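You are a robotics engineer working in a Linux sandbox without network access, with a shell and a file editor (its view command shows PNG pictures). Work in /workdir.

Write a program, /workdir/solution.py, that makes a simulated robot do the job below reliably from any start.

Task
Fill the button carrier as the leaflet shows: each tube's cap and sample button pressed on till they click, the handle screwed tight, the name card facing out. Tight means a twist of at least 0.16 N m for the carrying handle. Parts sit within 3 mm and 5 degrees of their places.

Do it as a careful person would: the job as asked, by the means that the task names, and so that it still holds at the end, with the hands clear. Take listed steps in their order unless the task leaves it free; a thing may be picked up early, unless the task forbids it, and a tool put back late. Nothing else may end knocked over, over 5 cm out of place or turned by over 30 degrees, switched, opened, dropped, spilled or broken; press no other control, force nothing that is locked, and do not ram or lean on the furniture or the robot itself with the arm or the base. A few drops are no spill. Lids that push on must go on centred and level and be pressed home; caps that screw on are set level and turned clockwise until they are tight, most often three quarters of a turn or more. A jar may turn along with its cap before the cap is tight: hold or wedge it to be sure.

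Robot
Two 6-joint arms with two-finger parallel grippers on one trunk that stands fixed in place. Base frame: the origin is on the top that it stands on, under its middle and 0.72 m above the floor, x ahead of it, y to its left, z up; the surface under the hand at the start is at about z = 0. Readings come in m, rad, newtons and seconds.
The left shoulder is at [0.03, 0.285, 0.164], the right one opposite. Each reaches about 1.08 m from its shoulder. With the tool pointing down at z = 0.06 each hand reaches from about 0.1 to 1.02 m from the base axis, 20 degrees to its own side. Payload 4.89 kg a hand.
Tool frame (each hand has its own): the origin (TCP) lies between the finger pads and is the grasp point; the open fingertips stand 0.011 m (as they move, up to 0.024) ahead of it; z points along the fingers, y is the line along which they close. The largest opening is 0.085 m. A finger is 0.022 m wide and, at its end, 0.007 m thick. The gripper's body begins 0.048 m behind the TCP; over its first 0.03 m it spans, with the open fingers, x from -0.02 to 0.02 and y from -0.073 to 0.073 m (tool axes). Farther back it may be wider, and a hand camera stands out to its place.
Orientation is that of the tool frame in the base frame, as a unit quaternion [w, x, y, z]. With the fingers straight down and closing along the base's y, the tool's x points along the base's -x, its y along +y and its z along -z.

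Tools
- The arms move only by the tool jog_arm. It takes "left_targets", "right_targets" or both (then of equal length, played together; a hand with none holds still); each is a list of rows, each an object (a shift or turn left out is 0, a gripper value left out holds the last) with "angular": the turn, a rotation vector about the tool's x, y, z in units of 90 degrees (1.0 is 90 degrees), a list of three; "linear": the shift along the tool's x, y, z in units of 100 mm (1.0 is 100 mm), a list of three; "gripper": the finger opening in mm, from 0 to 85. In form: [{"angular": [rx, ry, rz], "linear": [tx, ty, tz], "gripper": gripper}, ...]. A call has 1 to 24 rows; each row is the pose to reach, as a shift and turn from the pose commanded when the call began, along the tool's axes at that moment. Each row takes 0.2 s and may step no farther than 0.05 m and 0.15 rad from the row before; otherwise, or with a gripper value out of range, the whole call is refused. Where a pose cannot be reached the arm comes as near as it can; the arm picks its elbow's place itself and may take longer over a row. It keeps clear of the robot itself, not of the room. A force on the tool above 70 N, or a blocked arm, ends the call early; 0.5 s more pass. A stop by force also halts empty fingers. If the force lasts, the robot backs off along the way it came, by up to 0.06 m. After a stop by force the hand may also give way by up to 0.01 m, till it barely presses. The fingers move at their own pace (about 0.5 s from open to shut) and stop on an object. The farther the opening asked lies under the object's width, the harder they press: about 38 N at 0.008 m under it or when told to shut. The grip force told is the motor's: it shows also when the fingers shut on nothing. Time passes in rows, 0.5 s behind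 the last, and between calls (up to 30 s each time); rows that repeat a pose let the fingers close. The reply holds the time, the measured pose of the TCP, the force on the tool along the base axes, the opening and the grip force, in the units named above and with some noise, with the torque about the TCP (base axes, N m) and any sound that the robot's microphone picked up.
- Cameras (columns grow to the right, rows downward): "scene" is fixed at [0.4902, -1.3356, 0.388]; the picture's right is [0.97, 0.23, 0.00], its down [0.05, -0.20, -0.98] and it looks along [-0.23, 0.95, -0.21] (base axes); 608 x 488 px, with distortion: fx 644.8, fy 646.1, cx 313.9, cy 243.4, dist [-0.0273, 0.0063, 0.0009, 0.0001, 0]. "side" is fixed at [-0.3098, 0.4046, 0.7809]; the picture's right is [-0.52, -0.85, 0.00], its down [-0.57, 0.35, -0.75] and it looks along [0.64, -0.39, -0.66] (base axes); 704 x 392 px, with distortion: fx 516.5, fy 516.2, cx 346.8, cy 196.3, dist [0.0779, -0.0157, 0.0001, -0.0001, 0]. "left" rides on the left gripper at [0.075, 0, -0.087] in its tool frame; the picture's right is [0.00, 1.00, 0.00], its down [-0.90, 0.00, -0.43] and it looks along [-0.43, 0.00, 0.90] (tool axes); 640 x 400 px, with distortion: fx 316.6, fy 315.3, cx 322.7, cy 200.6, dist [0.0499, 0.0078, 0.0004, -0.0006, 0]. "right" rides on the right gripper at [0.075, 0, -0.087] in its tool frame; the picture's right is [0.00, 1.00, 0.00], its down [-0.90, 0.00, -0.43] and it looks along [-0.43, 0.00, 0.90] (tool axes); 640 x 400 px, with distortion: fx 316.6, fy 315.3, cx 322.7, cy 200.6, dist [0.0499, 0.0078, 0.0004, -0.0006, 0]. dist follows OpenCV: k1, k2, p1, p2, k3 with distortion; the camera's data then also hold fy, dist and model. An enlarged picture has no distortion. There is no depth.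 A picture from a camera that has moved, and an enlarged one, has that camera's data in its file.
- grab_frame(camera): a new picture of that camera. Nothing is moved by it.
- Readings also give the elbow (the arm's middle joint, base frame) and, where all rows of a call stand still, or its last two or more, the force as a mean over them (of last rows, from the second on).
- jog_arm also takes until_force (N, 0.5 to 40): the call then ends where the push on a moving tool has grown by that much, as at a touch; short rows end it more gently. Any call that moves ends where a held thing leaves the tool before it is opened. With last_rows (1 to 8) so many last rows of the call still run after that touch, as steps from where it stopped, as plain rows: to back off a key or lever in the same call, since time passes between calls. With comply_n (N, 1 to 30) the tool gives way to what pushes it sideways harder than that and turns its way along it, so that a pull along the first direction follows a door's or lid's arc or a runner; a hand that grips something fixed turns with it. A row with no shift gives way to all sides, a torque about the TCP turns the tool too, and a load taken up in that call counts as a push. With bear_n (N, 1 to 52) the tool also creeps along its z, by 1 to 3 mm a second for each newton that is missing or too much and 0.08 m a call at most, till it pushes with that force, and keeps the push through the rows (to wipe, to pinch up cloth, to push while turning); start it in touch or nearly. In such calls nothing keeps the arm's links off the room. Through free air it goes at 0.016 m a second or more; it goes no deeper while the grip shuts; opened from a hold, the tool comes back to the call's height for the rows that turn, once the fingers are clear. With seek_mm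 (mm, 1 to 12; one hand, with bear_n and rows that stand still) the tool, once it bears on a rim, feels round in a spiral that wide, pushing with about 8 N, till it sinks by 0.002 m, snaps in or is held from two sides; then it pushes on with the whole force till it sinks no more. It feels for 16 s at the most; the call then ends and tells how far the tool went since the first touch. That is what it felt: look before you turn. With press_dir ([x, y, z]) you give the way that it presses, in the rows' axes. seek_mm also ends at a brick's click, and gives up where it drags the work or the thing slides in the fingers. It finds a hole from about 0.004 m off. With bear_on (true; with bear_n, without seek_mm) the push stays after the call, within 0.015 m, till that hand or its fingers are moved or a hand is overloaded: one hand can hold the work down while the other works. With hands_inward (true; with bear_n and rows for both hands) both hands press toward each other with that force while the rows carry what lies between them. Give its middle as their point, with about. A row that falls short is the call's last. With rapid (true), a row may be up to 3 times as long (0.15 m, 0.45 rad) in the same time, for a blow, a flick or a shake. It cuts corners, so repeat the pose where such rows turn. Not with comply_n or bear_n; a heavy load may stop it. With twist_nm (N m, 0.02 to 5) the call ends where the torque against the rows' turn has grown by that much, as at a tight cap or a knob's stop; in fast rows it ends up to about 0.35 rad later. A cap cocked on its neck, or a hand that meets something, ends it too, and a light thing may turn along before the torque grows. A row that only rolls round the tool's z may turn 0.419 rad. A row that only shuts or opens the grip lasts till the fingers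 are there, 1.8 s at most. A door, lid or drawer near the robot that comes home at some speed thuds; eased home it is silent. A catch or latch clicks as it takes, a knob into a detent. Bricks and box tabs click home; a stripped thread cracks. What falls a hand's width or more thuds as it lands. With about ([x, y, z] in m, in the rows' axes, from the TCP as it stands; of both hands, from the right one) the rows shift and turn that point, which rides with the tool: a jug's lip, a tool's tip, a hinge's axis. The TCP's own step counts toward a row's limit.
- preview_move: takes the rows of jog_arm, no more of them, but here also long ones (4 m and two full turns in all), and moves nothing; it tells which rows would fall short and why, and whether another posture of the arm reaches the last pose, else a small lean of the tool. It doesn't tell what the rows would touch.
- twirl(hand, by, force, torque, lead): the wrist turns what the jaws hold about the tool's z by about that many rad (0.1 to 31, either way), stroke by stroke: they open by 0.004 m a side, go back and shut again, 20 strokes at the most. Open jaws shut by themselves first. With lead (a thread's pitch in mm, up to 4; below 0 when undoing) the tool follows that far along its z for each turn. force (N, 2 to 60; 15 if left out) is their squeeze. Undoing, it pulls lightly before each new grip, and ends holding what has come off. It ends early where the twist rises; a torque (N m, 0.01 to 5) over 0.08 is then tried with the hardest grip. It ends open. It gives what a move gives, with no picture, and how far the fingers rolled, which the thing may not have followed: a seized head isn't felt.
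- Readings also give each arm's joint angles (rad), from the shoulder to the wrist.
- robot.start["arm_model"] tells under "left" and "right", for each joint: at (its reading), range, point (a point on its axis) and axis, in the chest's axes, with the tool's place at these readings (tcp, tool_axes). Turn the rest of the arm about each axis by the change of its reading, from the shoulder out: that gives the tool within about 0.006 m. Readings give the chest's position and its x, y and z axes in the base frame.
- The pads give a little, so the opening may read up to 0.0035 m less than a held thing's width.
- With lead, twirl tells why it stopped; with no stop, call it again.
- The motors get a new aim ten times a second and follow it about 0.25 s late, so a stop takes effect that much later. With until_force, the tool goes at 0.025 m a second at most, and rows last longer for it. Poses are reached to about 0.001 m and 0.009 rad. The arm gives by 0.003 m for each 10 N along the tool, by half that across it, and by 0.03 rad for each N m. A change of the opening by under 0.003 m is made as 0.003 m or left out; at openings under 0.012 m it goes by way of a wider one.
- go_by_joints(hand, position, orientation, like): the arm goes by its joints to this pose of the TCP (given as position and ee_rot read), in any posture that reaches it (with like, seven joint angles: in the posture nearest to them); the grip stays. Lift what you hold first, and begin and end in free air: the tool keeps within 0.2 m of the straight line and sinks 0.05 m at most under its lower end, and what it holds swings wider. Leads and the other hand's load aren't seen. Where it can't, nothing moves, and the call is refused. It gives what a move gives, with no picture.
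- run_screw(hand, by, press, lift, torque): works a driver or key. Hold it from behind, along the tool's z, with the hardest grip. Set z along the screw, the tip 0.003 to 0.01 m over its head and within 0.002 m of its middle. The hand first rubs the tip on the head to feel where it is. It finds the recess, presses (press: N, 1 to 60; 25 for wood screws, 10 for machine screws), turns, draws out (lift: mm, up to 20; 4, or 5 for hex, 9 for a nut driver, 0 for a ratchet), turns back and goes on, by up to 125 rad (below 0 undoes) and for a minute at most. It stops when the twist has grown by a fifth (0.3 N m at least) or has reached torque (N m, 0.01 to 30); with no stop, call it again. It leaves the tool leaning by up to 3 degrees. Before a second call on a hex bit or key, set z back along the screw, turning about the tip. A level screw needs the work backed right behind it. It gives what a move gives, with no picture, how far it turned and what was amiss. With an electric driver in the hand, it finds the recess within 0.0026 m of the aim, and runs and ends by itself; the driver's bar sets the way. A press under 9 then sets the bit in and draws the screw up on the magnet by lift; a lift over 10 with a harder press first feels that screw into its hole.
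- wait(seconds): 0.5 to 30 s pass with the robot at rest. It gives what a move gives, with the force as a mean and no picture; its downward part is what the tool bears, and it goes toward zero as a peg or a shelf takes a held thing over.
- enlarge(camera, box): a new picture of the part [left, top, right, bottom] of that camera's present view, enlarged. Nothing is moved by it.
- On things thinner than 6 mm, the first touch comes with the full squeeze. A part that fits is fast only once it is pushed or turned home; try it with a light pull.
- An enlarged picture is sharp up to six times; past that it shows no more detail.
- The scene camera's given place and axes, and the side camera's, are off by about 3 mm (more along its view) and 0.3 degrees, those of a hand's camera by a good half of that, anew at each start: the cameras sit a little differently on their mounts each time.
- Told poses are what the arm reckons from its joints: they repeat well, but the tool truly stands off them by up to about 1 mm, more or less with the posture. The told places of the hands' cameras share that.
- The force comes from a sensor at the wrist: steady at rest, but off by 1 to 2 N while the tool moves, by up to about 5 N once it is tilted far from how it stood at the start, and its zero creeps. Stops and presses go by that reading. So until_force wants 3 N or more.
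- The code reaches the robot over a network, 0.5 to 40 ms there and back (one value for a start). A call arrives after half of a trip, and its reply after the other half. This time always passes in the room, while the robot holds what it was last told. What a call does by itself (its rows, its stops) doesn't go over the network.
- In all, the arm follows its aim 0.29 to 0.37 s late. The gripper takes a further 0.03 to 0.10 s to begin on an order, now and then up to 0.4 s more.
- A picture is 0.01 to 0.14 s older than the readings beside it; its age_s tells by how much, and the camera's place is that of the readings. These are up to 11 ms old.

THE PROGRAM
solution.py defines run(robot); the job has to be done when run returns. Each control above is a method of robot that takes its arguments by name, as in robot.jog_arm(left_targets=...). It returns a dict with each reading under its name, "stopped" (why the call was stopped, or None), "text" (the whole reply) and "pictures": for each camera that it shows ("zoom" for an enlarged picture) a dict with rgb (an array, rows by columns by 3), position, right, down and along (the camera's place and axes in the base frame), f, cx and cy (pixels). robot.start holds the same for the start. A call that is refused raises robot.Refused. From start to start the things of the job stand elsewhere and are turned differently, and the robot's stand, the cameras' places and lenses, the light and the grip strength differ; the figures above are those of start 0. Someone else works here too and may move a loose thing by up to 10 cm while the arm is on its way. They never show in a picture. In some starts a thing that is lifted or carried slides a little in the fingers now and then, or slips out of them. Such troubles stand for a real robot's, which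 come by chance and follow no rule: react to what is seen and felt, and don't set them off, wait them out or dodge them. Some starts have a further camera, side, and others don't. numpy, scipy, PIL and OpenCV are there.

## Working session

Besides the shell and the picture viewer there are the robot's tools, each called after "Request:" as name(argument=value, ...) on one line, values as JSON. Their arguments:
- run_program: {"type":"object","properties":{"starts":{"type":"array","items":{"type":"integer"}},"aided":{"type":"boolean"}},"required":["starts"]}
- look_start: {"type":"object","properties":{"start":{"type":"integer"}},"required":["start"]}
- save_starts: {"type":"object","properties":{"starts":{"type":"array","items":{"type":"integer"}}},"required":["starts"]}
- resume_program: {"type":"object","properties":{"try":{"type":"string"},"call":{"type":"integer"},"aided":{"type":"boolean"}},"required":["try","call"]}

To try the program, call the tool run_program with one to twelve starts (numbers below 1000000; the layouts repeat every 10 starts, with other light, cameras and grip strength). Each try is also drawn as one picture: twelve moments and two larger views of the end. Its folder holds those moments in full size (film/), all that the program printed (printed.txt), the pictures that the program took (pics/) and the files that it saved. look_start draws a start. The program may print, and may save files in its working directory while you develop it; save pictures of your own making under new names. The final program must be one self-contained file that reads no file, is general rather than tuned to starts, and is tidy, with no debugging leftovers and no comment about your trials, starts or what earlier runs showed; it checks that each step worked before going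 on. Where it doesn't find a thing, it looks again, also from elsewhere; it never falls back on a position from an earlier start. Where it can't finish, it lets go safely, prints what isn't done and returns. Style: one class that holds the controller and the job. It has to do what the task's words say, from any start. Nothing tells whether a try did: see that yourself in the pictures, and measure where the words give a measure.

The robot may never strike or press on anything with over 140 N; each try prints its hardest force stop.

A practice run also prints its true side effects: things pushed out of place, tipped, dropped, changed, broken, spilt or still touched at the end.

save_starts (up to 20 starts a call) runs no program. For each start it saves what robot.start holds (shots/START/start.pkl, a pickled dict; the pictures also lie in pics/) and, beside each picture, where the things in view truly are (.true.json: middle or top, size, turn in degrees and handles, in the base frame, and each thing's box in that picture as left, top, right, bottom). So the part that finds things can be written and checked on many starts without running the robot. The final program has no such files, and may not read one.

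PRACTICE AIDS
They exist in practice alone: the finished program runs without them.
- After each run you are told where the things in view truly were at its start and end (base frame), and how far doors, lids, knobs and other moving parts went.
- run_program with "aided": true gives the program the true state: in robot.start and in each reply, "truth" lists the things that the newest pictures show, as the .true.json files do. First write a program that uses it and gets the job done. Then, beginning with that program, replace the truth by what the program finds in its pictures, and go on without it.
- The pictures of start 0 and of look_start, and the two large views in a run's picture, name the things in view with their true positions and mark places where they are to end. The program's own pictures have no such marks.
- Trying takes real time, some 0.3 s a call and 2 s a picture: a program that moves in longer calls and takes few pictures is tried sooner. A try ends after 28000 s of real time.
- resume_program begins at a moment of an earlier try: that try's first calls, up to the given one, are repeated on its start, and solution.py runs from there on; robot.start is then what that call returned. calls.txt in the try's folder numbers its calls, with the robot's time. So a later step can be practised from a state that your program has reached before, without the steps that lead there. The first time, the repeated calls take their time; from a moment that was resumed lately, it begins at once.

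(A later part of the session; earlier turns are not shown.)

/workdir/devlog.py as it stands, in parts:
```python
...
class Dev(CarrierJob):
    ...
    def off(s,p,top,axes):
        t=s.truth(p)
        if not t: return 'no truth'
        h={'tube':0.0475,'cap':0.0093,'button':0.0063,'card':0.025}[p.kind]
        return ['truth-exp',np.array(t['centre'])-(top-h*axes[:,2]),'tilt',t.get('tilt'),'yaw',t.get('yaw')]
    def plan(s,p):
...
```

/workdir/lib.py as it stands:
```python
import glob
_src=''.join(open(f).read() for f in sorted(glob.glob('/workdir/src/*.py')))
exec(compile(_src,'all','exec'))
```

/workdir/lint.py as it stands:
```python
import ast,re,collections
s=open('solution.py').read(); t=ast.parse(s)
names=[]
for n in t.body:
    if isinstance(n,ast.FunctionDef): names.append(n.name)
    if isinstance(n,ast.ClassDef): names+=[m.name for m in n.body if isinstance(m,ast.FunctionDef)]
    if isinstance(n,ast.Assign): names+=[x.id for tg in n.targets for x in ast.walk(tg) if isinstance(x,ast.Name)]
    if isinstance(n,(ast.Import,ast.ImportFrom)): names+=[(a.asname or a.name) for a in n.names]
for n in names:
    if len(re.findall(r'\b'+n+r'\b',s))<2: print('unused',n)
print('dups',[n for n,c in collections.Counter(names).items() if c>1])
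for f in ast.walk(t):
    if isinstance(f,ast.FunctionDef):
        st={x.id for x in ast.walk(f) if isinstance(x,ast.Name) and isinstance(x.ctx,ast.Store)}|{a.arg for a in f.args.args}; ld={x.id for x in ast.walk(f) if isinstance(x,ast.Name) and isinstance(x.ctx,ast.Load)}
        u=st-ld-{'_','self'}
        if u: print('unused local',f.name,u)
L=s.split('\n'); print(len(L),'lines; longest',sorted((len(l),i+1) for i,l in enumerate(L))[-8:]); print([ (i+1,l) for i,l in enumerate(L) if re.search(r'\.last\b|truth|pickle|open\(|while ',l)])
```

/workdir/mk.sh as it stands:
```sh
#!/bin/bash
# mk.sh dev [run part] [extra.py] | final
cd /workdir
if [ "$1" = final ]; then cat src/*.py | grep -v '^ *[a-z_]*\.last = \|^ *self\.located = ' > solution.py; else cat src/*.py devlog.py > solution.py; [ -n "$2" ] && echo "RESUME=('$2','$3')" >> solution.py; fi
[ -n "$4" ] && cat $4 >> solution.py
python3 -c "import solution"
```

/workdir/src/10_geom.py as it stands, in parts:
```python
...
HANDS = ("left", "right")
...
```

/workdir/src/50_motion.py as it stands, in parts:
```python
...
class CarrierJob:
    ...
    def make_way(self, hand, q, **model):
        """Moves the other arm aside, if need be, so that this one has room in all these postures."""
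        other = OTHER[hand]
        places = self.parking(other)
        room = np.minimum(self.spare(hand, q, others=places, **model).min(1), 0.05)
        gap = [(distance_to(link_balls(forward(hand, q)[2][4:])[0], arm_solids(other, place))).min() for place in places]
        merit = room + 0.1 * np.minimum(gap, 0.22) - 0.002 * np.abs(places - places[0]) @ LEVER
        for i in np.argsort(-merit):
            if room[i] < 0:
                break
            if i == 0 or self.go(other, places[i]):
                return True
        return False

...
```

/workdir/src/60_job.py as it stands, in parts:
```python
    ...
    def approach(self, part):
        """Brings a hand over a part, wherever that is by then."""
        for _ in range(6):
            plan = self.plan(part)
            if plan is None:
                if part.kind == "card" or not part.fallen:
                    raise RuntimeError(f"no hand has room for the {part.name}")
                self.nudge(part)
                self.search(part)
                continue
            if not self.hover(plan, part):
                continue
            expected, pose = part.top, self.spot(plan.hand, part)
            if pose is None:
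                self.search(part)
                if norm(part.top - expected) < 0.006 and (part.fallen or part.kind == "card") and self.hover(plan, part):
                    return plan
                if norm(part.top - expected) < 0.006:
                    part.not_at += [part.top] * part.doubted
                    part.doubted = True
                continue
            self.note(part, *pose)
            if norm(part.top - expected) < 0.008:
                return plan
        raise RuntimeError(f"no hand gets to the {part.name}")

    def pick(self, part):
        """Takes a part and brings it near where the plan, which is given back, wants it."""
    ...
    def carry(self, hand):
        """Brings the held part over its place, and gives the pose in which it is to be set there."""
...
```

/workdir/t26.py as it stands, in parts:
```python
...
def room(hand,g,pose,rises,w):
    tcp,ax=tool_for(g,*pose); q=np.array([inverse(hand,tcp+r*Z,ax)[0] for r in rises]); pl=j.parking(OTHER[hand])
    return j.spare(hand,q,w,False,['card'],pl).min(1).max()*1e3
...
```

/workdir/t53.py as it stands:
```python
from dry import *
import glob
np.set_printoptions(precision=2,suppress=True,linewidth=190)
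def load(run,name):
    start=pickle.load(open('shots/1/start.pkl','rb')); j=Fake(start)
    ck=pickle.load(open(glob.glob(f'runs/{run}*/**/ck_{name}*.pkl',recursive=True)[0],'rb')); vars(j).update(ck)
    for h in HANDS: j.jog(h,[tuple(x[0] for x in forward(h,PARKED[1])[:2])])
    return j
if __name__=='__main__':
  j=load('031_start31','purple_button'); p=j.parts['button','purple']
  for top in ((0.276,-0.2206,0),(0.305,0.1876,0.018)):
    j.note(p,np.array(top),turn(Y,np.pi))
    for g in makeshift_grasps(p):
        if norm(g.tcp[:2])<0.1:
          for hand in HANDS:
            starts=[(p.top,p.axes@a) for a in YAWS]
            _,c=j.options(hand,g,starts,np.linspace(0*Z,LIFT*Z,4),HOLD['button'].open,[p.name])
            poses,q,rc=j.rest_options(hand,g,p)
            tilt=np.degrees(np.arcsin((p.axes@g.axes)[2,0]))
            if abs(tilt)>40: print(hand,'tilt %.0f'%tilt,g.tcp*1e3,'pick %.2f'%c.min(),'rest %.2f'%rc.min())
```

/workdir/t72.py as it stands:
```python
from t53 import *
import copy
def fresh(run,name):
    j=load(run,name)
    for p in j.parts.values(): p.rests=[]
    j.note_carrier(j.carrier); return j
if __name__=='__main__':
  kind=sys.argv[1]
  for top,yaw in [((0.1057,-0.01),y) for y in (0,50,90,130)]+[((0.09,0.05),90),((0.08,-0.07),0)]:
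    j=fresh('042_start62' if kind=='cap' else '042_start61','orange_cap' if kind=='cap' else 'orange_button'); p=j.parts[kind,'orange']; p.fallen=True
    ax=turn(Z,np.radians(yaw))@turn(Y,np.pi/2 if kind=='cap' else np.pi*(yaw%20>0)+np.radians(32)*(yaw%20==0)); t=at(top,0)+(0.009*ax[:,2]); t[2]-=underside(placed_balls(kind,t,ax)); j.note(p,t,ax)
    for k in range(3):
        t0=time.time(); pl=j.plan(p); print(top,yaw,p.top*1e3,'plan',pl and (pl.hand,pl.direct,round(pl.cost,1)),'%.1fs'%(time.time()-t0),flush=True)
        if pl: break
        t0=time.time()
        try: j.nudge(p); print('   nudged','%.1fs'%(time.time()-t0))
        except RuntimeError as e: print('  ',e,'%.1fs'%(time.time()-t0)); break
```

```bash
cd /workdir; for n in 40 41 42 43 44 45; do echo == $n; grep -v "fingers [0-9]" runs/048_start$n/log.txt | sed -n '/case/,$p' | sed 's/truth-exp //' | cut -c1-150 | head -24; done
```

```text
== 40
[57|23] TROUBLE case 8 0
[66|29]   gripped [(-0.6 -2.4 -4.7) tilt 8 yaw -99]
[72|32]   seat (126.5 -25.1 59.0) (-0.6 0.8 0.0) 3.961
[72|32]   hold 0.002 37.3 moved (-0.0 0.0 0.0) 0 True 0 [(0.1 -3.3 -5.3) tilt 8 yaw -90]
[76|34]   lower 8.89 (0.3 0.5 8.9) (-300.0 600.0 400.0) True
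[79|37]   lower 7.677 (-0.2 0.2 7.7) (-1.00 -0.20 0.70) True
[83|40]   lower 7.139 (0.4 0.1 7.1) (-1.10 0.60 -0.40) True
[87|43]   lower 6.529 (0.1 -0.3 6.5) (-400.0 -300.0 400.0) True
[91|46]   lower 5.631 (0.4 0.3 5.6) (-0.10 0.10 1.50) True
[92|47]   TROUBLE the card doesn't go in
[102|50]   lower 11.26 (0.1 0.3 11.3) (0.00 -0.10 1.50) True
[105|52]   search card (99.1 274.8 69.3) True
[121|59]   card False
[133|63]   card True (-0.2 2.7 6.4) -1 0 0.9839 tip -8.785 [(0.8 0.6 -0.7) tilt 8 yaw -99]
[133|63]   found (98.8 277.2 64.4) tilt 9 [(0.8 0.6 -0.7) tilt 8 yaw -99]
[133|63]   plan right True cost 0.481 tilt 0 (-0.0 -34.0 11.1) 0.1
[139|66]   spot (0.0 0.0 0.0) [1] [(0.8 0.6 -0.7) tilt 8 yaw -99]
[160|73]   seat (126.2 -25.0 59.0) (-0.3 0.1 0.0) 3.298
[160|73]   hold 0.002 37.4 moved (0.0 0.0 -0.0) 0 True 0 [(-0.1 0.6 -0.8) tilt 1 yaw -90]
[164|75]   lower -0.04121 (0.6 -0.3 -0.0) (0.30 -0.20 1.70) False
[171|79]   lower 0.9677 (-0.1 0.0 1.0) (0.00 0.20 1.00) True
[175|81]   search card (126.5 -26.7 60.0) True
[179|83]   card True (0.3 -0.7 0.3) -1 0.1406 1 tip 0.3585 [(0.5 -0.4 -0.3) tilt 0 yaw -90]
[179|83]   found (126.5 -25.8 59.3) tilt 0 [(0.5 -0.4 -0.3) tilt 0 yaw -90]
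== 41
[78|30] TROUBLE case 15 0
[88|36]   gripped [(1.9 -5.2 -12.1) tilt 15 yaw -75]
[95|39]   seat (126.5 -26.7 59.0) (-1.0 0.7 0.0) 3.312
[95|39]   hold 0.0021 22.6 moved (0.0 0.0 0.0) 0 True 0 [(0.5 -5.3 -11.5) tilt 15 yaw -90]
[99|41]   lower 8.184 (-0.4 -0.5 8.2) (0.00 0.80 1.30) True
[102|44]   lower 8.567 (0.6 0.0 8.6) (0.40 0.90 0.30) True
[106|47]   lower 7.899 (-0.1 0.7 7.9) (-1.10 0.60 0.90) True
[109|50]   lower 9.164 (0.9 -0.4 9.2) (2.60 -0.60 0.00) True
[113|53]   lower 7.955 (-0.8 -0.1 8.0) (-2.30 1.40 0.90) True
[114|54]   TROUBLE the card doesn't go in
[122|56]   lower 18.6 (0.9 -0.2 18.6) (-100.0 400.0 200.0) True
[125|58]   search card (41.8 275.5 76.6) True
[142|66]   card False
[161|73]   card True (2.5 -1.3 7.6) -1 0 0.8333 tip -10.35 [(-1.6 2.0 -2.0) tilt 9 yaw -75]
[161|73]   found (43.4 274.3 65.6) tilt 10 [(-1.6 2.0 -2.0) tilt 9 yaw -75]
[161|73]   plan right True cost 0.5504 tilt 0 (-0.0 -34.0 11.1) 0.4
[166|76]   spot None [0.7222] None
[166|76]   search card (43.4 274.3 65.6) True
[182|83]   card False
[194|88]   card True (0.2 0.0 6.7) -1 0.1812 0.7903 tip -9.093 [(0.8 0.1 -1.0) tilt 9 yaw -75]
[194|88]   found (41.2 275.7 64.7) tilt 9 [(0.8 0.1 -1.0) tilt 9 yaw -75]
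[220|96]   seat (126.2 -26.4 59.0) (-0.3 0.3 0.0) 2.904
[220|96]   hold 0.0021 22.1 moved (-0.0 -0.0 0.0) 0 True 0 [(0.2 0.2 -0.3) tilt 0 yaw -90]
[224|98]   lower 0.3057 (0.1 -0.1 0.3) (0.50 1.10 0.80) False
== 42
[67|26] TROUBLE case 25 0
[68|27]     SHORT right (0.3 1.2 1.2) (1.39 0.34 1.90 2.49 1.56 -0.06) (1.90 -0.05 0.55 0.50 1.57 -0.00)
[68|27] [right hand out of reach, approached as far as the arm can: row 6 (row 6: the arm would meet the robot's body; short by 0.002 m and 0.087 rad)
[70|28]     SHORT right (0.3 1.2 46.1) (1.39 0.34 1.90 2.49 1.56 -0.06) (1.90 -0.05 0.55 0.50 1.57 -0.00)
[70|28] [right hand out of reach, approached as far as the arm can: row 2 (row 2: the arm would meet the robot's body; short by 0.006 m and 0.017 rad)
[72|29]   TROUBLE something is in the way of the fingers at the card
[72|29]   search card (41.9 243.4 58.0) False
[80|33]   card True (-0.4 -0.3 0.1) -1 0 1 tip -0.119 [(2.5 -1.0 -0.1) tilt 0 yaw -97]
[80|33]   found (41.5 243.1 58.1) tilt 0 [(2.5 -1.0 -0.1) tilt 0 yaw -97]
[80|33]   plan right True cost 1.2 tilt -6 (-0.0 36.9 11.0) 1
[86|35]   spot (0.0 0.0 0.0) [0.9865] [(2.5 -1.0 -0.1) tilt 0 yaw -97]
[105|41]   seat (126.8 -25.6 59.0) (-0.7 0.8 0.0) 3.337
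[105|41]   hold 0.002 18.7 moved (0.0 -0.0 0.0) 0 True 0 [(0.8 -0.6 0.6) tilt 0 yaw -90]
[110|43]   lower 0.5035 (0.1 -0.3 0.5) (-400.0 100.0 300.0) False
[117|47]   lower -0.1564 (0.1 0.1 -0.2) (-0.30 0.70 1.00) True
[121|49]   search card (127.2 -23.3 58.8) True
[125|51]   card True (0.6 1.0 0.1) -1 0.15 1 tip 0.09869 [(-0.4 0.5 -0.1) tilt 0 yaw -90]
[125|51]   found (127.4 -24.6 59.1) tilt 0 [(-0.4 0.5 -0.1) tilt 0 yaw -90]
[130|52] END True
== 43
[66|24] TROUBLE case 0 7
[74|28]     STOP jog_arm stopped in row 7 (right hand): the held thing left the tool; the commanded pose is now the measured one
[75|30]   gripped [(0.2 1.8 -51.2) tilt 9 yaw -97]
[78|32]   TROUBLE the card is not in the fingers
[78|32]   search card (167.8 353.2 115.2) True
[94|40]   card False
[106|44]   card True (0.9 1.3 5.8) -1 0 0.9516 tip -7.895 [(-0.4 1.6 -0.0) tilt 9 yaw -97]
[106|44]   found (168.9 356.8 63.8) tilt 8 [(-0.4 1.6 -0.0) tilt 9 yaw -97]
[106|44]   plan right True cost 1.406 tilt 0 (-0.0 -34.0 11.1) 0.9
[108|45]   plan right True cost 1.422 tilt -3 (-0.0 -32.5 11.1) 0.8
[108|45]   plan right True cost 1.438 tilt -6 (-0.0 -31.1 11.0) 0.8
[115|47]   spot None [0.7222] None
[115|47]   search card (168.9 356.8 63.8) True
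[133|55]   card False
[145|59]   card True (1.1 1.7 5.8) -1 0 0.9194 tip -7.895 [(-0.7 1.2 -0.0) tilt 9 yaw -97]
[145|59]   found (169.1 357.2 63.8) tilt 8 [(-0.7 1.2 -0.0) tilt 9 yaw -97]
[174|68]   seat (125.8 -26.1 59.0) (-0.3 -1.0 0.0) 2.489
[174|68]   hold 0.002 31.7 moved (0.0 0.0 -0.0) 0 True 0 [(0.0 0.7 -0.3) tilt 1 yaw -90]
[179|70]   lower 0.1499 (0.6 0.2 0.1) (1.70 -0.30 0.30) False
[186|74]   lower 0.2973 (0.2 0.6 0.3) (-0.10 0.40 1.10) True
[189|76]   search card (126.2 -25.7 59.3) True
[193|78]   card True (0.0 0.9 0.2) -1 0.1316 1 tip 0.3098 [(0.2 0.1 -0.2) tilt 0 yaw -90]
[193|78]   found (125.8 -25.2 59.2) tilt 0 [(0.2 0.1 -0.2) tilt 0 yaw -90]
[198|79] END True
== 44
[90|33] TROUBLE case 12 4
[91|34]     SHORT right (1.0 -1.4 0.1) (1.50 0.66 1.27 1.95 1.56 -0.03) (2.20 -0.05 0.55 0.50 1.57 -0.00)
[91|34] [right hand out of reach, approached as far as the arm can: row 2 (row 2: the arm would meet the other arm; short by 0.001 m and 0.07 rad)]
[92|35]     SHORT right (1.1 -0.7 45.1) (1.50 0.66 1.27 1.96 1.56 -0.03) (2.20 -0.05 0.55 0.50 1.57 -0.00)
[92|35] [right hand out of reach, approached as far as the arm can: row 2 (row 2: the arm would meet the other arm; short by 0.006 m and 0.017 rad)]
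[93|36]   TROUBLE something is in the way of the fingers at the card
[93|36]   search card (-27.5 279.5 58.0) False
[119|46]   card False
[133|51]   card True (2.0 1.4 0.1) -1 0 0.8387 tip -0.1925 [(-1.0 0.2 -0.1) tilt 0 yaw -93]
[133|51]   found (-24.0 280.9 58.1) tilt 0 [(-1.0 0.2 -0.1) tilt 0 yaw -93]
[133|51]   plan right True cost 1.306 tilt -3 (-0.0 35.5 11.1) 0.9
[133|51]   plan none 0.9
[133|51]   TROUBLE no hand has room for the card
[133|51]   search card (-24.0 280.9 58.1) False
[141|55]   card True (-0.1 0.3 0.0) -1 0 0.9677 tip -4.207e-07 [(-0.9 -0.2 -0.0) tilt 0 yaw -93]
[141|55]   found (-24.1 281.2 58.0) tilt 0 [(-0.9 -0.2 -0.0) tilt 0 yaw -93]
[141|55]   plan none 1
[141|55]   TROUBLE no hand has room for the card
[141|55]   search card (-24.1 281.2 58.0) False
[148|59]   card True (-0.1 -1.8 0.0) -1 0 0.8548 tip -3.241e-07 [(-0.8 0.1 -0.0) tilt 0 yaw -93]
[148|59]   found (-24.2 280.9 58.0) tilt 0 [(-0.8 0.1 -0.0) tilt 0 yaw -93]
[148|59]   plan none 1
[148|59]   TROUBLE no hand has room for the card
[148|59]   search card (-24.2 280.9 58.0) False
== 45
[58|23] TROUBLE case 20 3
[64|26]   TROUBLE something is in the way of the fingers at the card
[64|26]   search card (97.6 233.5 58.0) False
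[72|30]   card True (-1.5 1.1 0.0) -1 0 1 tip -0.03908 [(-0.1 0.9 -0.0) tilt 0 yaw -128]
[72|30]   found (96.1 233.1 58.0) tilt 0 [(-0.1 0.9 -0.0) tilt 0 yaw -128]
[72|30]   plan right True cost 0.84 tilt 0 (0.0 34.0 11.1) 1.5
[78|32]   spot (0.0 0.0 0.0) [1] [(-0.1 0.9 -0.0) tilt 0 yaw -128]
[96|38]   seat (127.2 -25.1 59.0) (-1.0 -0.5 0.0) 3.643
[96|38]   hold 0.0019 30.5 moved (0.0 0.0 0.0) 0 True 0 [(-0.4 1.5 0.1) tilt 0 yaw -90]
[101|40]   lower -0.4355 (-0.2 0.3 -0.4) (-700.0 0.0 -300.0) False
[108|44]   lower 0.05566 (0.2 -0.7 0.1) (300.0 300.0 300.0) True
[112|46]   search card (127.5 -26.4 59.1) True
[116|48]   card True (-0.1 0.1 0.3) -1 0.1672 0.9839 tip 0.4595 [(-0.1 -0.2 -0.3) tilt 0 yaw -90]
[116|48]   found (127.2 -25.0 59.3) tilt 0 [(-0.1 -0.2 -0.3) tilt 0 yaw -90]
[121|49] END True
```

```bash
cd /workdir; python3 - <<'E'
def sub(f,a,b):
    s=open(f).read(); assert s.count(a)==1,(f,a,s.count(a)); open(f,'w').write(s.replace(a,b))
J='src/60_job.py'
sub('src/50_motion.py',"            if room[i] < 0:\n","            if room[i] < -0.002:\n")
sub(J,"""            plan = self.plan(part)
            if plan is None:
""","""            plan = self.plan(part)
            if plan is None and any(self.barred.values()):
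                self.barred = {hand: [] for hand in HANDS}
                plan = self.plan(part)
            if plan is None:
""")
E
grep -n "make_way" src/*.py; ./mk.sh final; cat dry.py | head -60; (timeout 560 python3 dry.py 4 8 > d1.txt 2>&1 &); timeout 560 python3 dry.py 7 9 > d2.txt 2>&1; sleep 20; tail -n 8 d1.txt d2.txt
```

```text
src/50_motion.py:223:    def make_way(self, hand, q, **model):
src/60_job.py:133:            if tcp[2] < height and self.make_way(hand, way, ignore=list(self.things)):
src/60_job.py:357:                if self.make_way(hand, q[:, best], ignore=[part.name]) and self.go(hand, q[-1, best]):
src/60_job.py:387:        arrived = self.make_way(hand, plan.postures, ignore=[part.name]) and self.go(hand, plan.postures[-1])
src/60_job.py:486:            if cost[best] == np.inf or not self.make_way(hand, q[-1:, best]):
src/60_job.py:607:            if cost[best] < np.inf and self.make_way(hand, q[-1:, best]) and self.go(hand, q[-1, best]):
from lib import *; from d8 import *
import sys,time
from t7 import views
class Fake(CarrierJob):
    def __init__(s,start):
        class R: pass
        r=R(); r.start=start; super().__init__(r); s.state={k:v for k,v in start.items() if k!='pictures'}; s.rows=0
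    def jog(s,hand,poses,opening=None,**o):
        p,ax=poses[-1]; q=inverse(hand,p,ax)[0]; assert np.isfinite(q).all(),("ik",p,ax)
        x,y,z,w=Rotation.from_matrix(ax).as_quat(); s.state.update({hand+'_position':p,hand+'_ee_rot':[w,x,y,z],hand+'_joint angles':np.insert(q,2,0),'stopped':None}); s.rows+=len(poses); return True
    def set_fingers(s,hand,o): s.state[hand+'_grip_width']=o if o>0.039 or not getattr(s,'cur',None) else max(o,HOLD[s.cur.kind].width)
    def spot(s,h,p): return p.top,p.axes
    def check_hold(s,h): return True
    def check_grip(s,h): pass
    def sight_seat(s,h,p): return s.seat(p)
    def snap(s,h,box=None): return None
    def low_way(s,h,g,up):
        w=super().low_way(h,g,up)
        if w is None: print('  no low way',s.held[h].part.name)
        return w
def setup(n):
    start=pickle.load(open(f'shots/{n%10 if n%10!=6 else 6}/start.pkl','rb')); j=Fake(start); V,T,D=views(20+n%10)
    j.slide('right',at(j.pose('right')[0],0.36)); miss=list(j.parts.values())
    for k in 'ACDB':
        if k in V: miss=j.take_in(V[k],miss)
    for p in miss:
        j.note(p,at(T[p.colour+' button tube']['centre'],0.1)); p.home=p.top,p.axes
    for p in miss: j.note_stand(p)
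    j.floor=0.0; j.read_leaflet([V['A']]); j.search_carrier([V['C']]); j.wall=table_end(V["D"],np.array([0.35,0.6,0]),Y,(0.3,0.12)) if 'D' in V else 0.592
    return j
if __name__=='__main__':
  for n in map(int,sys.argv[1:]):
    j=setup(n); t=time.time(); line=f'{n}:'
    for p in j.steps():
        try:
            j.cur=p; pl=j.plan(p); line+=f' {p.kind[0]}{pl.hand[0].upper()}{np.degrees(np.arcsin(pl.grasp.axes[2,0])):.0f}/{pl.cost:.1f}'
            h=j.pick(p).hand; top,ax=j.carry(h)
            if p.kind=='card': line+=f' along {pl.grasp.tcp[1]*1e3:.0f} lean {np.degrees(np.arccos(min(ax[2,2],1))):.0f}'
            j.slide(h,*tool_for(j.held[h],top,ax)); j.cur=None; j.release(h); p.placed=True; j.note_carrier(j.carrier)
            if p.kind in('cap','button'): j.upright_over(j.seat(p)+0.024*Z,0.04,j.width(h),[q.name for q in j.parts.values() if q.colour==p.colour])
            if p.kind=='handle': j.upright_over(j.seat(p),0.055,0.048,[p.name])
        except RuntimeError as e:
            line+=f' !!{e}!!'; pickle.dump({k:v for k,v in vars(j).items() if k not in('robot','cameras')},open(f'fail{n}.pkl','wb')); j.held={h:None for h in HANDS}; p.placed=True; j.note_carrier(j.carrier)
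    print(line,f'rows {j.rows} {time.time()-t:.0f}s',flush=True)
==> d1.txt <==
Traceback (most recent call last):
  File "/workdir/dry.py", line 33, in <module>
    j=setup(n); t=time.time(); line=f'{n}:'
  File "/workdir/dry.py", line 29, in setup
    j.floor=0.0; j.read_leaflet([V['A']]); j.search_carrier([V['C']]); j.wall=table_end(V["D"],np.array([0.35,0.6,0]),Y,(0.3,0.12)) if 'D' in V else 0.592
                                                                              ^^^^^^^^^
NameError: name 'table_end' is not defined

==> d2.txt <==
Traceback (most recent call last):
  File "/workdir/dry.py", line 33, in <module>
    j=setup(n); t=time.time(); line=f'{n}:'
  File "/workdir/dry.py", line 29, in setup
    j.floor=0.0; j.read_leaflet([V['A']]); j.search_carrier([V['C']]); j.wall=table_end(V["D"],np.array([0.35,0.6,0]),Y,(0.3,0.12)) if 'D' in V else 0.592
                                                                              ^^^^^^^^^
NameError: name 'table_end' is not defined
```

```bash
cd /workdir; sed -i 's/table_end(V\["D"\],np.array(\[0.35,0.6,0\]),Y,(0.3,0.12))/find_wall(V["D"])/' dry.py; cat > t85.py <<'E'
from t72 import *
for n in map(int,sys.argv[1:]):
    j=fresh(f'044_start7{n}','card'); p=j.parts['card',None]; j.cur=p; t=time.time()
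    try:
        pl=j.plan(p); line=f'{n}: {pl.hand} {pl.cost:.1f}'; pl=j.pick(p); line+=f' picked {pl.hand} {pl.cost:.1f}'; j.carry(pl.hand); line+=' carried'
    except RuntimeError as e: line+=f' !! {e}'
    print(line,f'{time.time()-t:.0f}s',flush=True)
E
(timeout 300 python3 t85.py 0 1 2 3 4 > d1.txt 2>&1 &); timeout 300 python3 t85.py 5 6 7 8 9 > d2.txt 2>&1; sleep 10; cat d1.txt d2.txt
```

```text
0: right 1.3 picked right 1.3 carried 10s
  no low way card
1: right 1.3 picked right 1.3 carried 15s
2: right 1.3 picked right 1.3 carried 7s
3: right 1.4 picked right 1.4 carried 15s
4: right 1.5 picked right 1.5 carried 7s
5: right 1.3 picked right 1.3 carried 15s
6: right 1.3 picked right 1.3 carried 14s
7: right 1.4 picked right 1.4 carried 10s
8: right 1.3 picked right 1.3 carried 8s
9: right 1.4 picked right 1.4 carried 8s
```

```bash
cd /workdir; ./mk.sh final; python3 lint.py | head -3; cp solution.py final_2.py; rm -rf src_v10; cp -r src src_v10; grep -n "\.last\|located" solution.py
```

```text
unused __init__
dups []
unused local rate_poses {'score'}
```

Request:
run_program(starts=[90,91,92,93,94,95,96,97,98,99])

```text
start 90: the program ran to its end; ended at 1148 s after 454 calls; force stops 0; side effects: none; picture: runs/049_start90/film.png
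truly, at the start (base frame, m): pink button tube middle [0.281, 0.287, 0.053], turned -105.0 degrees; yellow button tube middle [0.33, 0.203, 0.053], turned -105.0 degrees; teal button tube middle [0.263, 0.221, 0.053], turned -105.0 degrees; blue button tube middle [0.366, 0.334, 0.053], turned -105.0 degrees; purple button tube middle [0.299, 0.353, 0.053], turned -105.0 degrees; orange button tube middle [0.348, 0.269, 0.053], turned -105.0 degrees; name card middle [0.099, 0.274, 0.033], turned -98.0 degrees; pink cap middle [0.224, -0.29, 0.01], turned 165.0 degrees; pink sample button middle [0.302, -0.296, 0.018], turned -177.0 degrees; yellow cap middle [0.168, -0.373, 0.01], turned -160.0 degrees; yellow sample button middle [0.308, -0.396, 0.018], turned -177.0 degrees; teal cap middle [0.232, -0.169, 0.01], turned -173.0 degrees; teal sample button middle [0.299, -0.247, 0.018], turned -177.0 degrees; blue cap middle [0.092, -0.276, 0.01], turned 170.0 degrees; blue sample button middle [0.31, -0.446, 0.018], turned -177.0 degrees; purple cap middle [0.238, -0.352, 0.01], turned -180.0 degrees
truly, at the end (base frame, m): pink button tube middle [0.252, 0.042, 0.056], turned -151.0 degrees; yellow button tube middle [0.252, -0.026, 0.056], turned -135.0 degrees; teal button tube middle [0.252, -0.093, 0.056], turned -149.0 degrees; blue button tube middle [0.168, 0.042, 0.056], turned -166.0 degrees; purple button tube middle [0.168, -0.026, 0.056], turned -180.0 degrees; orange button tube middle [0.167, -0.093, 0.056], turned -166.0 degrees; name card middle [0.126, -0.025, 0.034], turned -90.0 degrees; pink cap middle [0.252, 0.042, 0.101], turned -180.0 degrees; pink sample button middle [0.252, 0.042, 0.111], turned -161.0 degrees; yellow cap middle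 [0.252, -0.026, 0.101], turned 139.0 degrees; yellow sample button middle [0.252, -0.026, 0.111], turned -161.0 degrees; teal cap middle [0.252, -0.093, 0.101], turned -173.0 degrees; teal sample button middle [0.252, -0.093, 0.111], turned -176.0 degrees; blue cap middle [0.168, 0.042, 0.101], turned -175.0 degrees; blue sample button middle [0.168, 0.042, 0.111], turned -100.0 degrees; purple cap middle [0.168, -0.026, 0.101], turned -165.0 degrees

start 91: the program ran to its end; ended at 1706 s after 650 calls; force stops 0; side effects: none; picture: runs/049_start91/film.png
truly, at the start (base frame, m): pink button tube middle [0.266, 0.218, 0.053], turned -81.0 degrees; yellow button tube middle [0.346, 0.162, 0.053], turned -81.0 degrees; teal button tube middle [0.277, 0.15, 0.053], turned -81.0 degrees; blue button tube middle [0.324, 0.296, 0.053], turned -81.0 degrees; purple button tube middle [0.255, 0.285, 0.053], turned -81.0 degrees; orange button tube middle [0.335, 0.229, 0.053], turned -81.0 degrees; name card middle [0.04, 0.277, 0.033], turned -75.0 degrees; pink cap middle [0.216, -0.307, 0.01], turned 176.0 degrees; pink sample button middle [0.3, -0.306, 0.018], turned 176.0 degrees; yellow cap middle [0.075, -0.297, 0.01], turned -160.0 degrees; yellow sample button middle [0.293, -0.406, 0.018], turned 176.0 degrees; teal cap middle [0.219, -0.229, 0.01], turned -179.0 degrees; teal sample button middle [0.303, -0.256, 0.018], turned 176.0 degrees; blue cap middle [0.08, -0.195, 0.01], turned 154.0 degrees; blue sample button middle [0.29, -0.456, 0.018], turned 176.0 degrees; purple cap middle [0.21, -0.413, 0.01], turned 153.0 degrees
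truly, at the end (base frame, m): pink button tube middle [0.252, 0.042, 0.056], turned -97.0 degrees; yellow button tube middle [0.252, -0.026, 0.056], turned -81.0 degrees; teal button tube middle [0.252, -0.094, 0.056], turned -96.0 degrees; blue button tube middle [0.168, 0.042, 0.056], turned -81.0 degrees; purple button tube middle [0.168, -0.025, 0.056], turned -97.0 degrees; orange button tube middle [0.168, -0.094, 0.056], turned -80.0 degrees; name card middle [0.127, -0.026, 0.034], turned -90.0 degrees; pink cap middle [0.252, 0.042, 0.101], turned -154.0 degrees; pink sample button middle [0.252, 0.042, 0.111], turned -170.0 degrees; yellow cap middle [0.252, -0.026, 0.101], turned -26.0 degrees; yellow sample button middle [0.252, -0.026, 0.111], turned -119.0 degrees; teal cap middle [0.252, -0.094, 0.101], turned -165.0 degrees; teal sample button middle [0.252, -0.094, 0.111], turned -155.0 degrees; blue cap middle [0.168, 0.042, 0.101], turned 168.0 degrees; blue sample button middle [0.168, 0.042, 0.111], turned -50.0 degrees; purple cap middle [0.168, -0.025, 0.101], turned 153.0 degrees
Trying again: the yellow button is not in the fingers
Trying again: the yellow button is not in the fingers
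Trying again: the orange button is not in the fingers
Trying again: the card doesn't go in

start 92: the program ran to its end; ended at 1226 s after 533 calls; force stops 0; side effects: none; picture: runs/049_start92/film.png
truly, at the start (base frame, m): pink button tube middle [0.331, 0.257, 0.053], turned -64.0 degrees; yellow button tube middle [0.424, 0.227, 0.053], turned -64.0 degrees; teal button tube middle [0.361, 0.196, 0.053], turned -64.0 degrees; blue button tube middle [0.363, 0.349, 0.053], turned -64.0 degrees; purple button tube middle [0.301, 0.318, 0.053], turned -64.0 degrees; orange button tube middle [0.393, 0.288, 0.053], turned -64.0 degrees; name card middle [0.044, 0.242, 0.033], turned -97.0 degrees; pink cap middle [0.221, -0.299, 0.01], turned -175.0 degrees; pink sample button middle [0.33, -0.227, 0.018], turned -176.0 degrees; yellow cap middle [0.07, -0.309, 0.01], turned 158.0 degrees; yellow sample button middle [0.337, -0.326, 0.018], turned -176.0 degrees; teal cap middle [0.094, -0.201, 0.01], turned -143.0 degrees; teal sample button middle [0.326, -0.177, 0.018], turned -176.0 degrees; blue cap middle [0.241, -0.239, 0.01], turned -167.0 degrees; blue sample button middle [0.34, -0.376, 0.018], turned -176.0 degrees; purple cap middle [0.139, -0.303, 0.01], turned 176.0 degrees
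truly, at the end (base frame, m): pink button tube middle [0.252, 0.042, 0.056], turned -108.0 degrees; yellow button tube middle [0.252, -0.025, 0.056], turned -109.0 degrees; teal button tube middle [0.251, -0.094, 0.056], turned -109.0 degrees; blue button tube middle [0.168, 0.042, 0.056], turned -124.0 degrees; purple button tube middle [0.168, -0.026, 0.056], turned -124.0 degrees; orange button tube middle [0.167, -0.093, 0.056], turned -123.0 degrees; name card middle [0.127, -0.026, 0.034], turned -90.0 degrees; pink cap middle [0.252, 0.042, 0.101], turned -160.0 degrees; pink sample button middle [0.252, 0.042, 0.111], turned -162.0 degrees; yellow cap middle [0.252, -0.025, 0.101], turned -67.0 degrees; yellow sample button middle [0.252, -0.025, 0.111], turned -160.0 degrees; teal cap middle [0.251, -0.094, 0.101], turned -127.0 degrees; teal sample button middle [0.251, -0.094, 0.111], turned -175.0 degrees; blue cap middle [0.168, 0.042, 0.101], turned -152.0 degrees; blue sample button middle [0.168, 0.042, 0.111], turned -176.0 degrees; purple cap middle [0.168, -0.026, 0.101], turned -169.0 degrees
Trying again: the handle doesn't go in

start 93: the program ran to its end; ended at 1139 s after 464 calls; force stops 0; side effects: none; picture: runs/049_start93/film.png
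truly, at the start (base frame, m): pink button tube middle [0.294, 0.259, 0.053], turned -108.0 degrees; yellow button tube middle [0.339, 0.172, 0.053], turned -108.0 degrees; teal button tube middle [0.273, 0.194, 0.053], turned -108.0 degrees; blue button tube middle [0.381, 0.302, 0.053], turned -108.0 degrees; purple button tube middle [0.315, 0.323, 0.053], turned -108.0 degrees; orange button tube middle [0.36, 0.237, 0.053], turned -108.0 degrees; name card middle [0.168, 0.355, 0.033], turned -97.0 degrees; pink cap middle [0.228, -0.3, 0.01], turned 153.0 degrees; pink sample button middle [0.314, -0.329, 0.018], turned -177.0 degrees; yellow cap middle [0.164, -0.369, 0.01], turned 153.0 degrees; yellow sample button middle [0.32, -0.428, 0.018], turned -177.0 degrees; teal cap middle [0.218, -0.175, 0.01], turned -177.0 degrees; teal sample button middle [0.311, -0.279, 0.018], turned -177.0 degrees; blue cap middle [0.05, -0.219, 0.01], turned -177.0 degrees; blue sample button middle [0.322, -0.478, 0.018], turned -177.0 degrees; purple cap middle [0.225, -0.391, 0.01], turned -177.0 degrees
truly, at the end (base frame, m): pink button tube middle [0.252, 0.042, 0.056], turned -153.0 degrees; yellow button tube middle [0.252, -0.026, 0.056], turned -137.0 degrees; teal button tube middle [0.252, -0.094, 0.056], turned -138.0 degrees; blue button tube middle [0.168, 0.042, 0.056], turned -169.0 degrees; purple button tube middle [0.168, -0.025, 0.056], turned -110.0 degrees; orange button tube middle [0.168, -0.093, 0.056], turned -107.0 degrees; name card middle [0.127, -0.026, 0.034], turned -90.0 degrees; pink cap middle [0.252, 0.042, 0.101], turned 168.0 degrees; pink sample button middle [0.252, 0.042, 0.111], turned -165.0 degrees; yellow cap middle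 [0.252, -0.026, 0.101], turned 93.0 degrees; yellow sample button middle [0.252, -0.026, 0.111], turned -162.0 degrees; teal cap middle [0.252, -0.094, 0.101], turned -177.0 degrees; teal sample button middle [0.252, -0.094, 0.111], turned -177.0 degrees; blue cap middle [0.168, 0.042, 0.101], turned -147.0 degrees; blue sample button middle [0.168, 0.042, 0.111], turned -70.0 degrees; purple cap middle [0.168, -0.025, 0.101], turned -162.0 degrees

start 94: the program ran to its end; ended at 1074 s after 436 calls; force stops 0; side effects: none; picture: runs/049_start94/film.png
truly, at the start (base frame, m): pink button tube middle [0.31, 0.264, 0.053], turned -101.0 degrees; yellow button tube middle [0.366, 0.184, 0.053], turned -101.0 degrees; teal button tube middle [0.297, 0.197, 0.053], turned -101.0 degrees; blue button tube middle [0.392, 0.317, 0.053], turned -101.0 degrees; purple button tube middle [0.323, 0.331, 0.053], turned -101.0 degrees; orange button tube middle [0.379, 0.251, 0.053], turned -101.0 degrees; name card middle [-0.026, 0.281, 0.033], turned -93.0 degrees; pink cap middle [0.167, -0.208, 0.01], turned -175.0 degrees; pink sample button middle [0.263, -0.166, 0.018], turned 175.0 degrees; yellow cap middle [0.055, -0.281, 0.01], turned 166.0 degrees; yellow sample button middle [0.255, -0.266, 0.018], turned 175.0 degrees; teal cap middle [0.162, -0.099, 0.01], turned 170.0 degrees; teal sample button middle [0.267, -0.116, 0.018], turned 175.0 degrees; blue cap middle [0.067, -0.205, 0.01], turned -179.0 degrees; blue sample button middle [0.251, -0.316, 0.018], turned 175.0 degrees; purple cap middle [0.141, -0.301, 0.01], turned -158.0 degrees
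truly, at the end (base frame, m): pink button tube middle [0.202, 0.143, 0.056], turned -131.0 degrees; yellow button tube middle [0.202, 0.075, 0.056], turned -131.0 degrees; teal button tube middle [0.202, 0.007, 0.056], turned -131.0 degrees; blue button tube middle [0.117, 0.143, 0.056], turned -161.0 degrees; purple button tube middle [0.117, 0.075, 0.056], turned -176.0 degrees; orange button tube middle [0.117, 0.007, 0.056], turned -161.0 degrees; name card middle [0.077, 0.075, 0.034], turned -90.0 degrees; pink cap middle [0.202, 0.143, 0.101], turned -144.0 degrees; pink sample button middle [0.202, 0.143, 0.111], turned -170.0 degrees; yellow cap middle [0.202, 0.075, 0.101], turned -104.0 degrees; yellow sample button middle [0.202, 0.075, 0.111], turned -170.0 degrees; teal cap middle [0.202, 0.007, 0.101], turned -176.0 degrees; teal sample button middle [0.202, 0.007, 0.111], turned 174.0 degrees; blue cap middle [0.117, 0.143, 0.101], turned -149.0 degrees; blue sample button middle [0.117, 0.143, 0.111], turned -173.0 degrees; purple cap middle [0.117, 0.075, 0.101], turned -143.0 degrees

start 95: the program ran to its end; ended at 1156 s after 452 calls; force stops 0; side effects: none; picture: runs/049_start95/film.png
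truly, at the start (base frame, m): pink button tube middle [0.276, 0.249, 0.053], turned -58.0 degrees; yellow button tube middle [0.371, 0.229, 0.053], turned -58.0 degrees; teal button tube middle [0.312, 0.192, 0.053], turned -58.0 degrees; blue button tube middle [0.299, 0.344, 0.053], turned -58.0 degrees; purple button tube middle [0.24, 0.307, 0.053], turned -58.0 degrees; orange button tube middle [0.335, 0.286, 0.053], turned -58.0 degrees; name card middle [0.096, 0.234, 0.033], turned -128.0 degrees; pink cap middle [0.213, -0.302, 0.01], turned 178.0 degrees; pink sample button middle [0.309, -0.35, 0.018], turned 175.0 degrees; yellow cap middle [0.024, -0.301, 0.01], turned -175.0 degrees; yellow sample button middle [0.301, -0.45, 0.018], turned 175.0 degrees; teal cap middle [0.332, -0.115, 0.01], turned 162.0 degrees; teal sample button middle [0.313, -0.3, 0.018], turned 175.0 degrees; blue cap middle [0.079, -0.315, 0.01], turned 175.0 degrees; blue sample button middle [0.296, -0.5, 0.018], turned 175.0 degrees; purple cap middle [0.15, -0.322, 0.01], turned -179.0 degrees
truly, at the end (base frame, m): pink button tube middle [0.252, 0.042, 0.056], turned -88.0 degrees; yellow button tube middle [0.252, -0.025, 0.056], turned -102.0 degrees; teal button tube middle [0.252, -0.093, 0.056], turned -87.0 degrees; blue button tube middle [0.168, 0.042, 0.056], turned -133.0 degrees; purple button tube middle [0.168, -0.025, 0.056], turned -74.0 degrees; orange button tube middle [0.168, -0.093, 0.056], turned -72.0 degrees; name card middle [0.127, -0.025, 0.034], turned -90.0 degrees; pink cap middle [0.252, 0.042, 0.101], turned -152.0 degrees; pink sample button middle [0.252, 0.042, 0.111], turned -170.0 degrees; yellow cap middle [0.252, -0.025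, 0.101], turned -55.0 degrees; yellow sample button middle [0.252, -0.025, 0.111], turned 52.0 degrees; teal cap middle [0.252, -0.093, 0.101], turned 163.0 degrees; teal sample button middle [0.252, -0.093, 0.111], turned 174.0 degrees; blue cap middle [0.168, 0.042, 0.101], turned -34.0 degrees; blue sample button middle [0.168, 0.042, 0.111], turned 28.0 degrees; purple cap middle [0.168, -0.025, 0.101], turned -164.0 degrees

start 96: the program ran to its end; ended at 1194 s after 483 calls; force stops 0; side effects: none; picture: runs/049_start96/film.png
truly, at the start (base frame, m): pink button tube middle [0.28, 0.255, 0.053], turned -95.0 degrees; yellow button tube middle [0.345, 0.181, 0.053], turned -95.0 degrees; teal button tube middle [0.275, 0.187, 0.053], turned -95.0 degrees; blue button tube middle [0.355, 0.317, 0.053], turned -95.0 degrees; purple button tube middle [0.286, 0.323, 0.053], turned -95.0 degrees; orange button tube middle [0.35, 0.249, 0.053], turned -95.0 degrees; name card middle [0.049, 0.228, 0.033], turned -92.0 degrees; pink cap middle [0.255, -0.298, 0.01], turned -180.0 degrees; pink sample button middle [0.335, -0.321, 0.018], turned 179.0 degrees; yellow cap middle [0.064, -0.309, 0.01], turned 152.0 degrees; yellow sample button middle [0.333, -0.421, 0.018], turned 179.0 degrees; teal cap middle [0.1, -0.244, 0.01], turned -177.0 degrees; teal sample button middle [0.335, -0.271, 0.018], turned 179.0 degrees; blue cap middle [0.198, -0.302, 0.01], turned 176.0 degrees; blue sample button middle [0.332, -0.471, 0.018], turned 179.0 degrees; purple cap middle [0.257, -0.405, 0.01], turned -160.0 degrees
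truly, at the end (base frame, m): pink button tube middle [0.252, 0.043, 0.056], turned -125.0 degrees; yellow button tube middle [0.252, -0.025, 0.056], turned -125.0 degrees; teal button tube middle [0.252, -0.093, 0.056], turned -126.0 degrees; blue button tube middle [0.168, 0.043, 0.056], turned -152.0 degrees; purple button tube middle [0.168, -0.025, 0.056], turned -170.0 degrees; orange button tube middle [0.168, -0.093, 0.056], turned -155.0 degrees; name card middle [0.127, -0.024, 0.034], turned -90.0 degrees; pink cap middle [0.252, 0.043, 0.101], turned -165.0 degrees; pink sample button middle [0.252, 0.043, 0.111], turned -166.0 degrees; yellow cap middle [0.252, -0.025, 0.101], turned -73.0 degrees; yellow sample button middle [0.252, -0.025, 0.111], turned -166.0 degrees; teal cap middle [0.252, -0.093, 0.101], turned -162.0 degrees; teal sample button middle [0.252, -0.093, 0.111], turned 179.0 degrees; blue cap middle [0.168, 0.043, 0.101], turned -169.0 degrees; blue sample button middle [0.168, 0.043, 0.111], turned -76.0 degrees; purple cap middle [0.168, -0.025, 0.101], turned -146.0 degrees
Trying again: the teal tube is not in the fingers

start 97: the program ran to its end; ended at 1405 s after 635 calls; force stops 0; side effects: none; picture: runs/049_start97/film.png
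truly, at the start (base frame, m): pink button tube middle [0.313, 0.254, 0.053], turned -95.0 degrees; yellow button tube middle [0.377, 0.181, 0.053], turned -95.0 degrees; teal button tube middle [0.308, 0.187, 0.053], turned -95.0 degrees; blue button tube middle [0.388, 0.317, 0.053], turned -95.0 degrees; purple button tube middle [0.318, 0.322, 0.053], turned -95.0 degrees; orange button tube middle [0.383, 0.249, 0.053], turned -95.0 degrees; name card middle [0.222, 0.389, 0.033], turned -97.0 degrees; pink cap middle [0.23, -0.274, 0.01], turned -178.0 degrees; pink sample button middle [0.298, -0.269, 0.018], turned 177.0 degrees; yellow cap middle [0.171, -0.359, 0.01], turned 161.0 degrees; yellow sample button middle [0.292, -0.369, 0.018], turned 177.0 degrees; teal cap middle [0.217, -0.165, 0.01], turned -175.0 degrees; teal sample button middle [0.301, -0.219, 0.018], turned 177.0 degrees; blue cap middle [0.074, -0.25, 0.01], turned -179.0 degrees; blue sample button middle [0.29, -0.419, 0.018], turned 177.0 degrees; purple cap middle [0.233, -0.33, 0.01], turned 180.0 degrees
truly, at the end (base frame, m): pink button tube middle [0.252, 0.092, 0.056], turned -125.0 degrees; yellow button tube middle [0.252, 0.024, 0.056], turned -124.0 degrees; teal button tube middle [0.252, -0.044, 0.056], turned -126.0 degrees; blue button tube middle [0.168, 0.092, 0.056], turned -155.0 degrees; purple button tube middle [0.168, 0.024, 0.056], turned -155.0 degrees; orange button tube middle [0.168, -0.043, 0.056], turned -154.0 degrees; name card middle [0.127, 0.025, 0.034], turned -90.0 degrees; pink cap middle [0.252, 0.092, 0.101], turned -148.0 degrees; pink sample button middle [0.252, 0.092, 0.111], turned -138.0 degrees; yellow cap middle [0.252,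 0.024, 0.101], turned 102.0 degrees; yellow sample button middle [0.252, 0.024, 0.111], turned -169.0 degrees; teal cap middle [0.252, -0.044, 0.101], turned -151.0 degrees; teal sample button middle [0.252, -0.044, 0.111], turned 176.0 degrees; blue cap middle [0.168, 0.092, 0.101], turned -148.0 degrees; blue sample button middle [0.168, 0.092, 0.111], turned -169.0 degrees; purple cap middle [0.168, 0.024, 0.101], turned 180.0 degrees
Trying again: the teal cap doesn't go in

start 98: the program ran to its end; ended at 1198 s after 502 calls; force stops 0; side effects: none; picture: runs/049_start98/film.png
truly, at the start (base frame, m): pink button tube middle [0.257, 0.397, 0.053], turned -111.0 degrees; yellow button tube middle [0.299, 0.309, 0.053], turned -111.0 degrees; teal button tube middle [0.233, 0.334, 0.053], turned -111.0 degrees; blue button tube middle [0.346, 0.437, 0.053], turned -111.0 degrees; purple button tube middle [0.281, 0.461, 0.053], turned -111.0 degrees; orange button tube middle [0.323, 0.373, 0.053], turned -111.0 degrees; name card middle [-0.051, 0.285, 0.033], turned -63.0 degrees; pink cap middle [0.194, -0.211, 0.01], turned 171.0 degrees; pink sample button middle [0.262, -0.222, 0.018], turned 177.0 degrees; yellow sample button middle [0.257, -0.322, 0.018], turned 177.0 degrees; teal cap middle [0.192, -0.134, 0.01], turned -174.0 degrees; teal sample button middle [0.264, -0.173, 0.018], turned 177.0 degrees; blue cap middle [0.111, -0.199, 0.01], turned -150.0 degrees; blue sample button middle [0.255, -0.372, 0.018], turned 177.0 degrees; purple cap middle [0.163, -0.299, 0.01], turned 170.0 degrees; purple sample button middle [0.266, -0.123, 0.018], turned 177.0 degrees
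truly, at the end (base frame, m): pink button tube middle [0.202, 0.142, 0.056], turned -111.0 degrees; yellow button tube middle [0.202, 0.074, 0.056], turned -110.0 degrees; teal button tube middle [0.202, 0.006, 0.056], turned -126.0 degrees; blue button tube middle [0.118, 0.142, 0.056], turned 174.0 degrees; purple button tube middle [0.118, 0.075, 0.056], turned 144.0 degrees; orange button tube middle [0.118, 0.007, 0.056], turned 159.0 degrees; name card middle [0.077, 0.076, 0.034], turned -90.0 degrees; pink cap middle [0.202, 0.142, 0.101], turned -159.0 degrees; pink sample button middle [0.202, 0.142, 0.111], turned -138.0 degrees; yellow cap middle [0.202, 0.074, 0.101], turned -93.0 degrees; yellow sample button middle [0.202, 0.074, 0.111], turned -168.0 degrees; teal cap middle [0.202, 0.006, 0.101], turned -160.0 degrees; teal sample button middle [0.202, 0.006, 0.111], turned 177.0 degrees; blue cap middle [0.118, 0.142, 0.101], turned -121.0 degrees; blue sample button middle [0.118, 0.142, 0.111], turned -169.0 degrees; purple cap middle [0.118, 0.075, 0.101], turned -176.0 degrees

start 99: the program ran to its end; ended at 1134 s after 454 calls; force stops 0; side effects: none; picture: runs/049_start99/film.png
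truly, at the start (base frame, m): pink button tube middle [0.298, 0.303, 0.053], turned -124.0 degrees; yellow button tube middle [0.318, 0.207, 0.053], turned -124.0 degrees; teal button tube middle [0.26, 0.246, 0.053], turned -124.0 degrees; blue button tube middle [0.394, 0.321, 0.053], turned -124.0 degrees; purple button tube middle [0.336, 0.359, 0.053], turned -124.0 degrees; orange button tube middle [0.356, 0.264, 0.053], turned -124.0 degrees; name card middle [-0.011, 0.275, 0.033], turned -54.0 degrees; pink cap middle [0.227, -0.322, 0.01], turned -179.0 degrees; pink sample button middle [0.304, -0.321, 0.018], turned -176.0 degrees; yellow cap middle [0.164, -0.373, 0.01], turned 145.0 degrees; yellow sample button middle [0.312, -0.421, 0.018], turned -176.0 degrees; teal cap middle [0.333, -0.132, 0.01], turned -150.0 degrees; teal sample button middle [0.3, -0.272, 0.018], turned -176.0 degrees; blue cap middle [0.211, -0.189, 0.01], turned -173.0 degrees; blue sample button middle [0.315, -0.471, 0.018], turned -176.0 degrees; purple cap middle [0.234, -0.38, 0.01], turned 180.0 degrees
truly, at the end (base frame, m): pink button tube middle [0.253, 0.043, 0.056], turned -169.0 degrees; yellow button tube middle [0.252, -0.025, 0.056], turned -154.0 degrees; teal button tube middle [0.251, -0.093, 0.056], turned -169.0 degrees; blue button tube middle [0.168, 0.043, 0.056], turned 176.0 degrees; purple button tube middle [0.168, -0.026, 0.056], turned 161.0 degrees; orange button tube middle [0.168, -0.093, 0.056], turned 176.0 degrees; name card middle [0.127, -0.026, 0.034], turned -90.0 degrees; pink cap middle [0.253, 0.043, 0.101], turned -149.0 degrees; pink sample button middle [0.253, 0.043, 0.111], turned -160.0 degrees; yellow cap middle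 [0.252, -0.025, 0.101], turned 85.0 degrees; yellow sample button middle [0.252, -0.025, 0.111], turned -160.0 degrees; teal cap middle [0.251, -0.093, 0.101], turned -150.0 degrees; teal sample button middle [0.251, -0.093, 0.111], turned -175.0 degrees; blue cap middle [0.168, 0.043, 0.101], turned -158.0 degrees; blue sample button middle [0.168, 0.043, 0.111], turned -72.0 degrees; purple cap middle [0.168, -0.026, 0.101], turned -165.0 degrees
```

```bash
cd /workdir; cmp solution.py final_2.py && echo same; ls runs/049_start91 runs/049_start91/film; ls runs/049_start91/pics | tail -8; tail -5 runs/049_start91/calls.txt | cut -c1-250; cat runs/049_start92/printed.txt
```

```text
same
runs/049_start91:
calls.txt
film
film.png
pics
printed.txt
solution.py

runs/049_start91/film:
00_0s.png
01_38s.png
02_102s.png
03_150s.png
04_248s.png
05_375s.png
06_582s.png
07_815s.png
08_1023s.png
09_1204s.png
10_1504s.png
11_1706s.png
689_zoom.json
689_zoom.png
691_zoom.json
691_zoom.png
700_right.json
700_right.png
710_zoom.json
710_zoom.png
646 1693.7 s jog_arm
647 1695.7 s jog_arm
648 1700.7 s jog_arm
649 1700.7 s enlarge
650 1705.8 s jog_arm
Trying again: the handle doesn't go in
```

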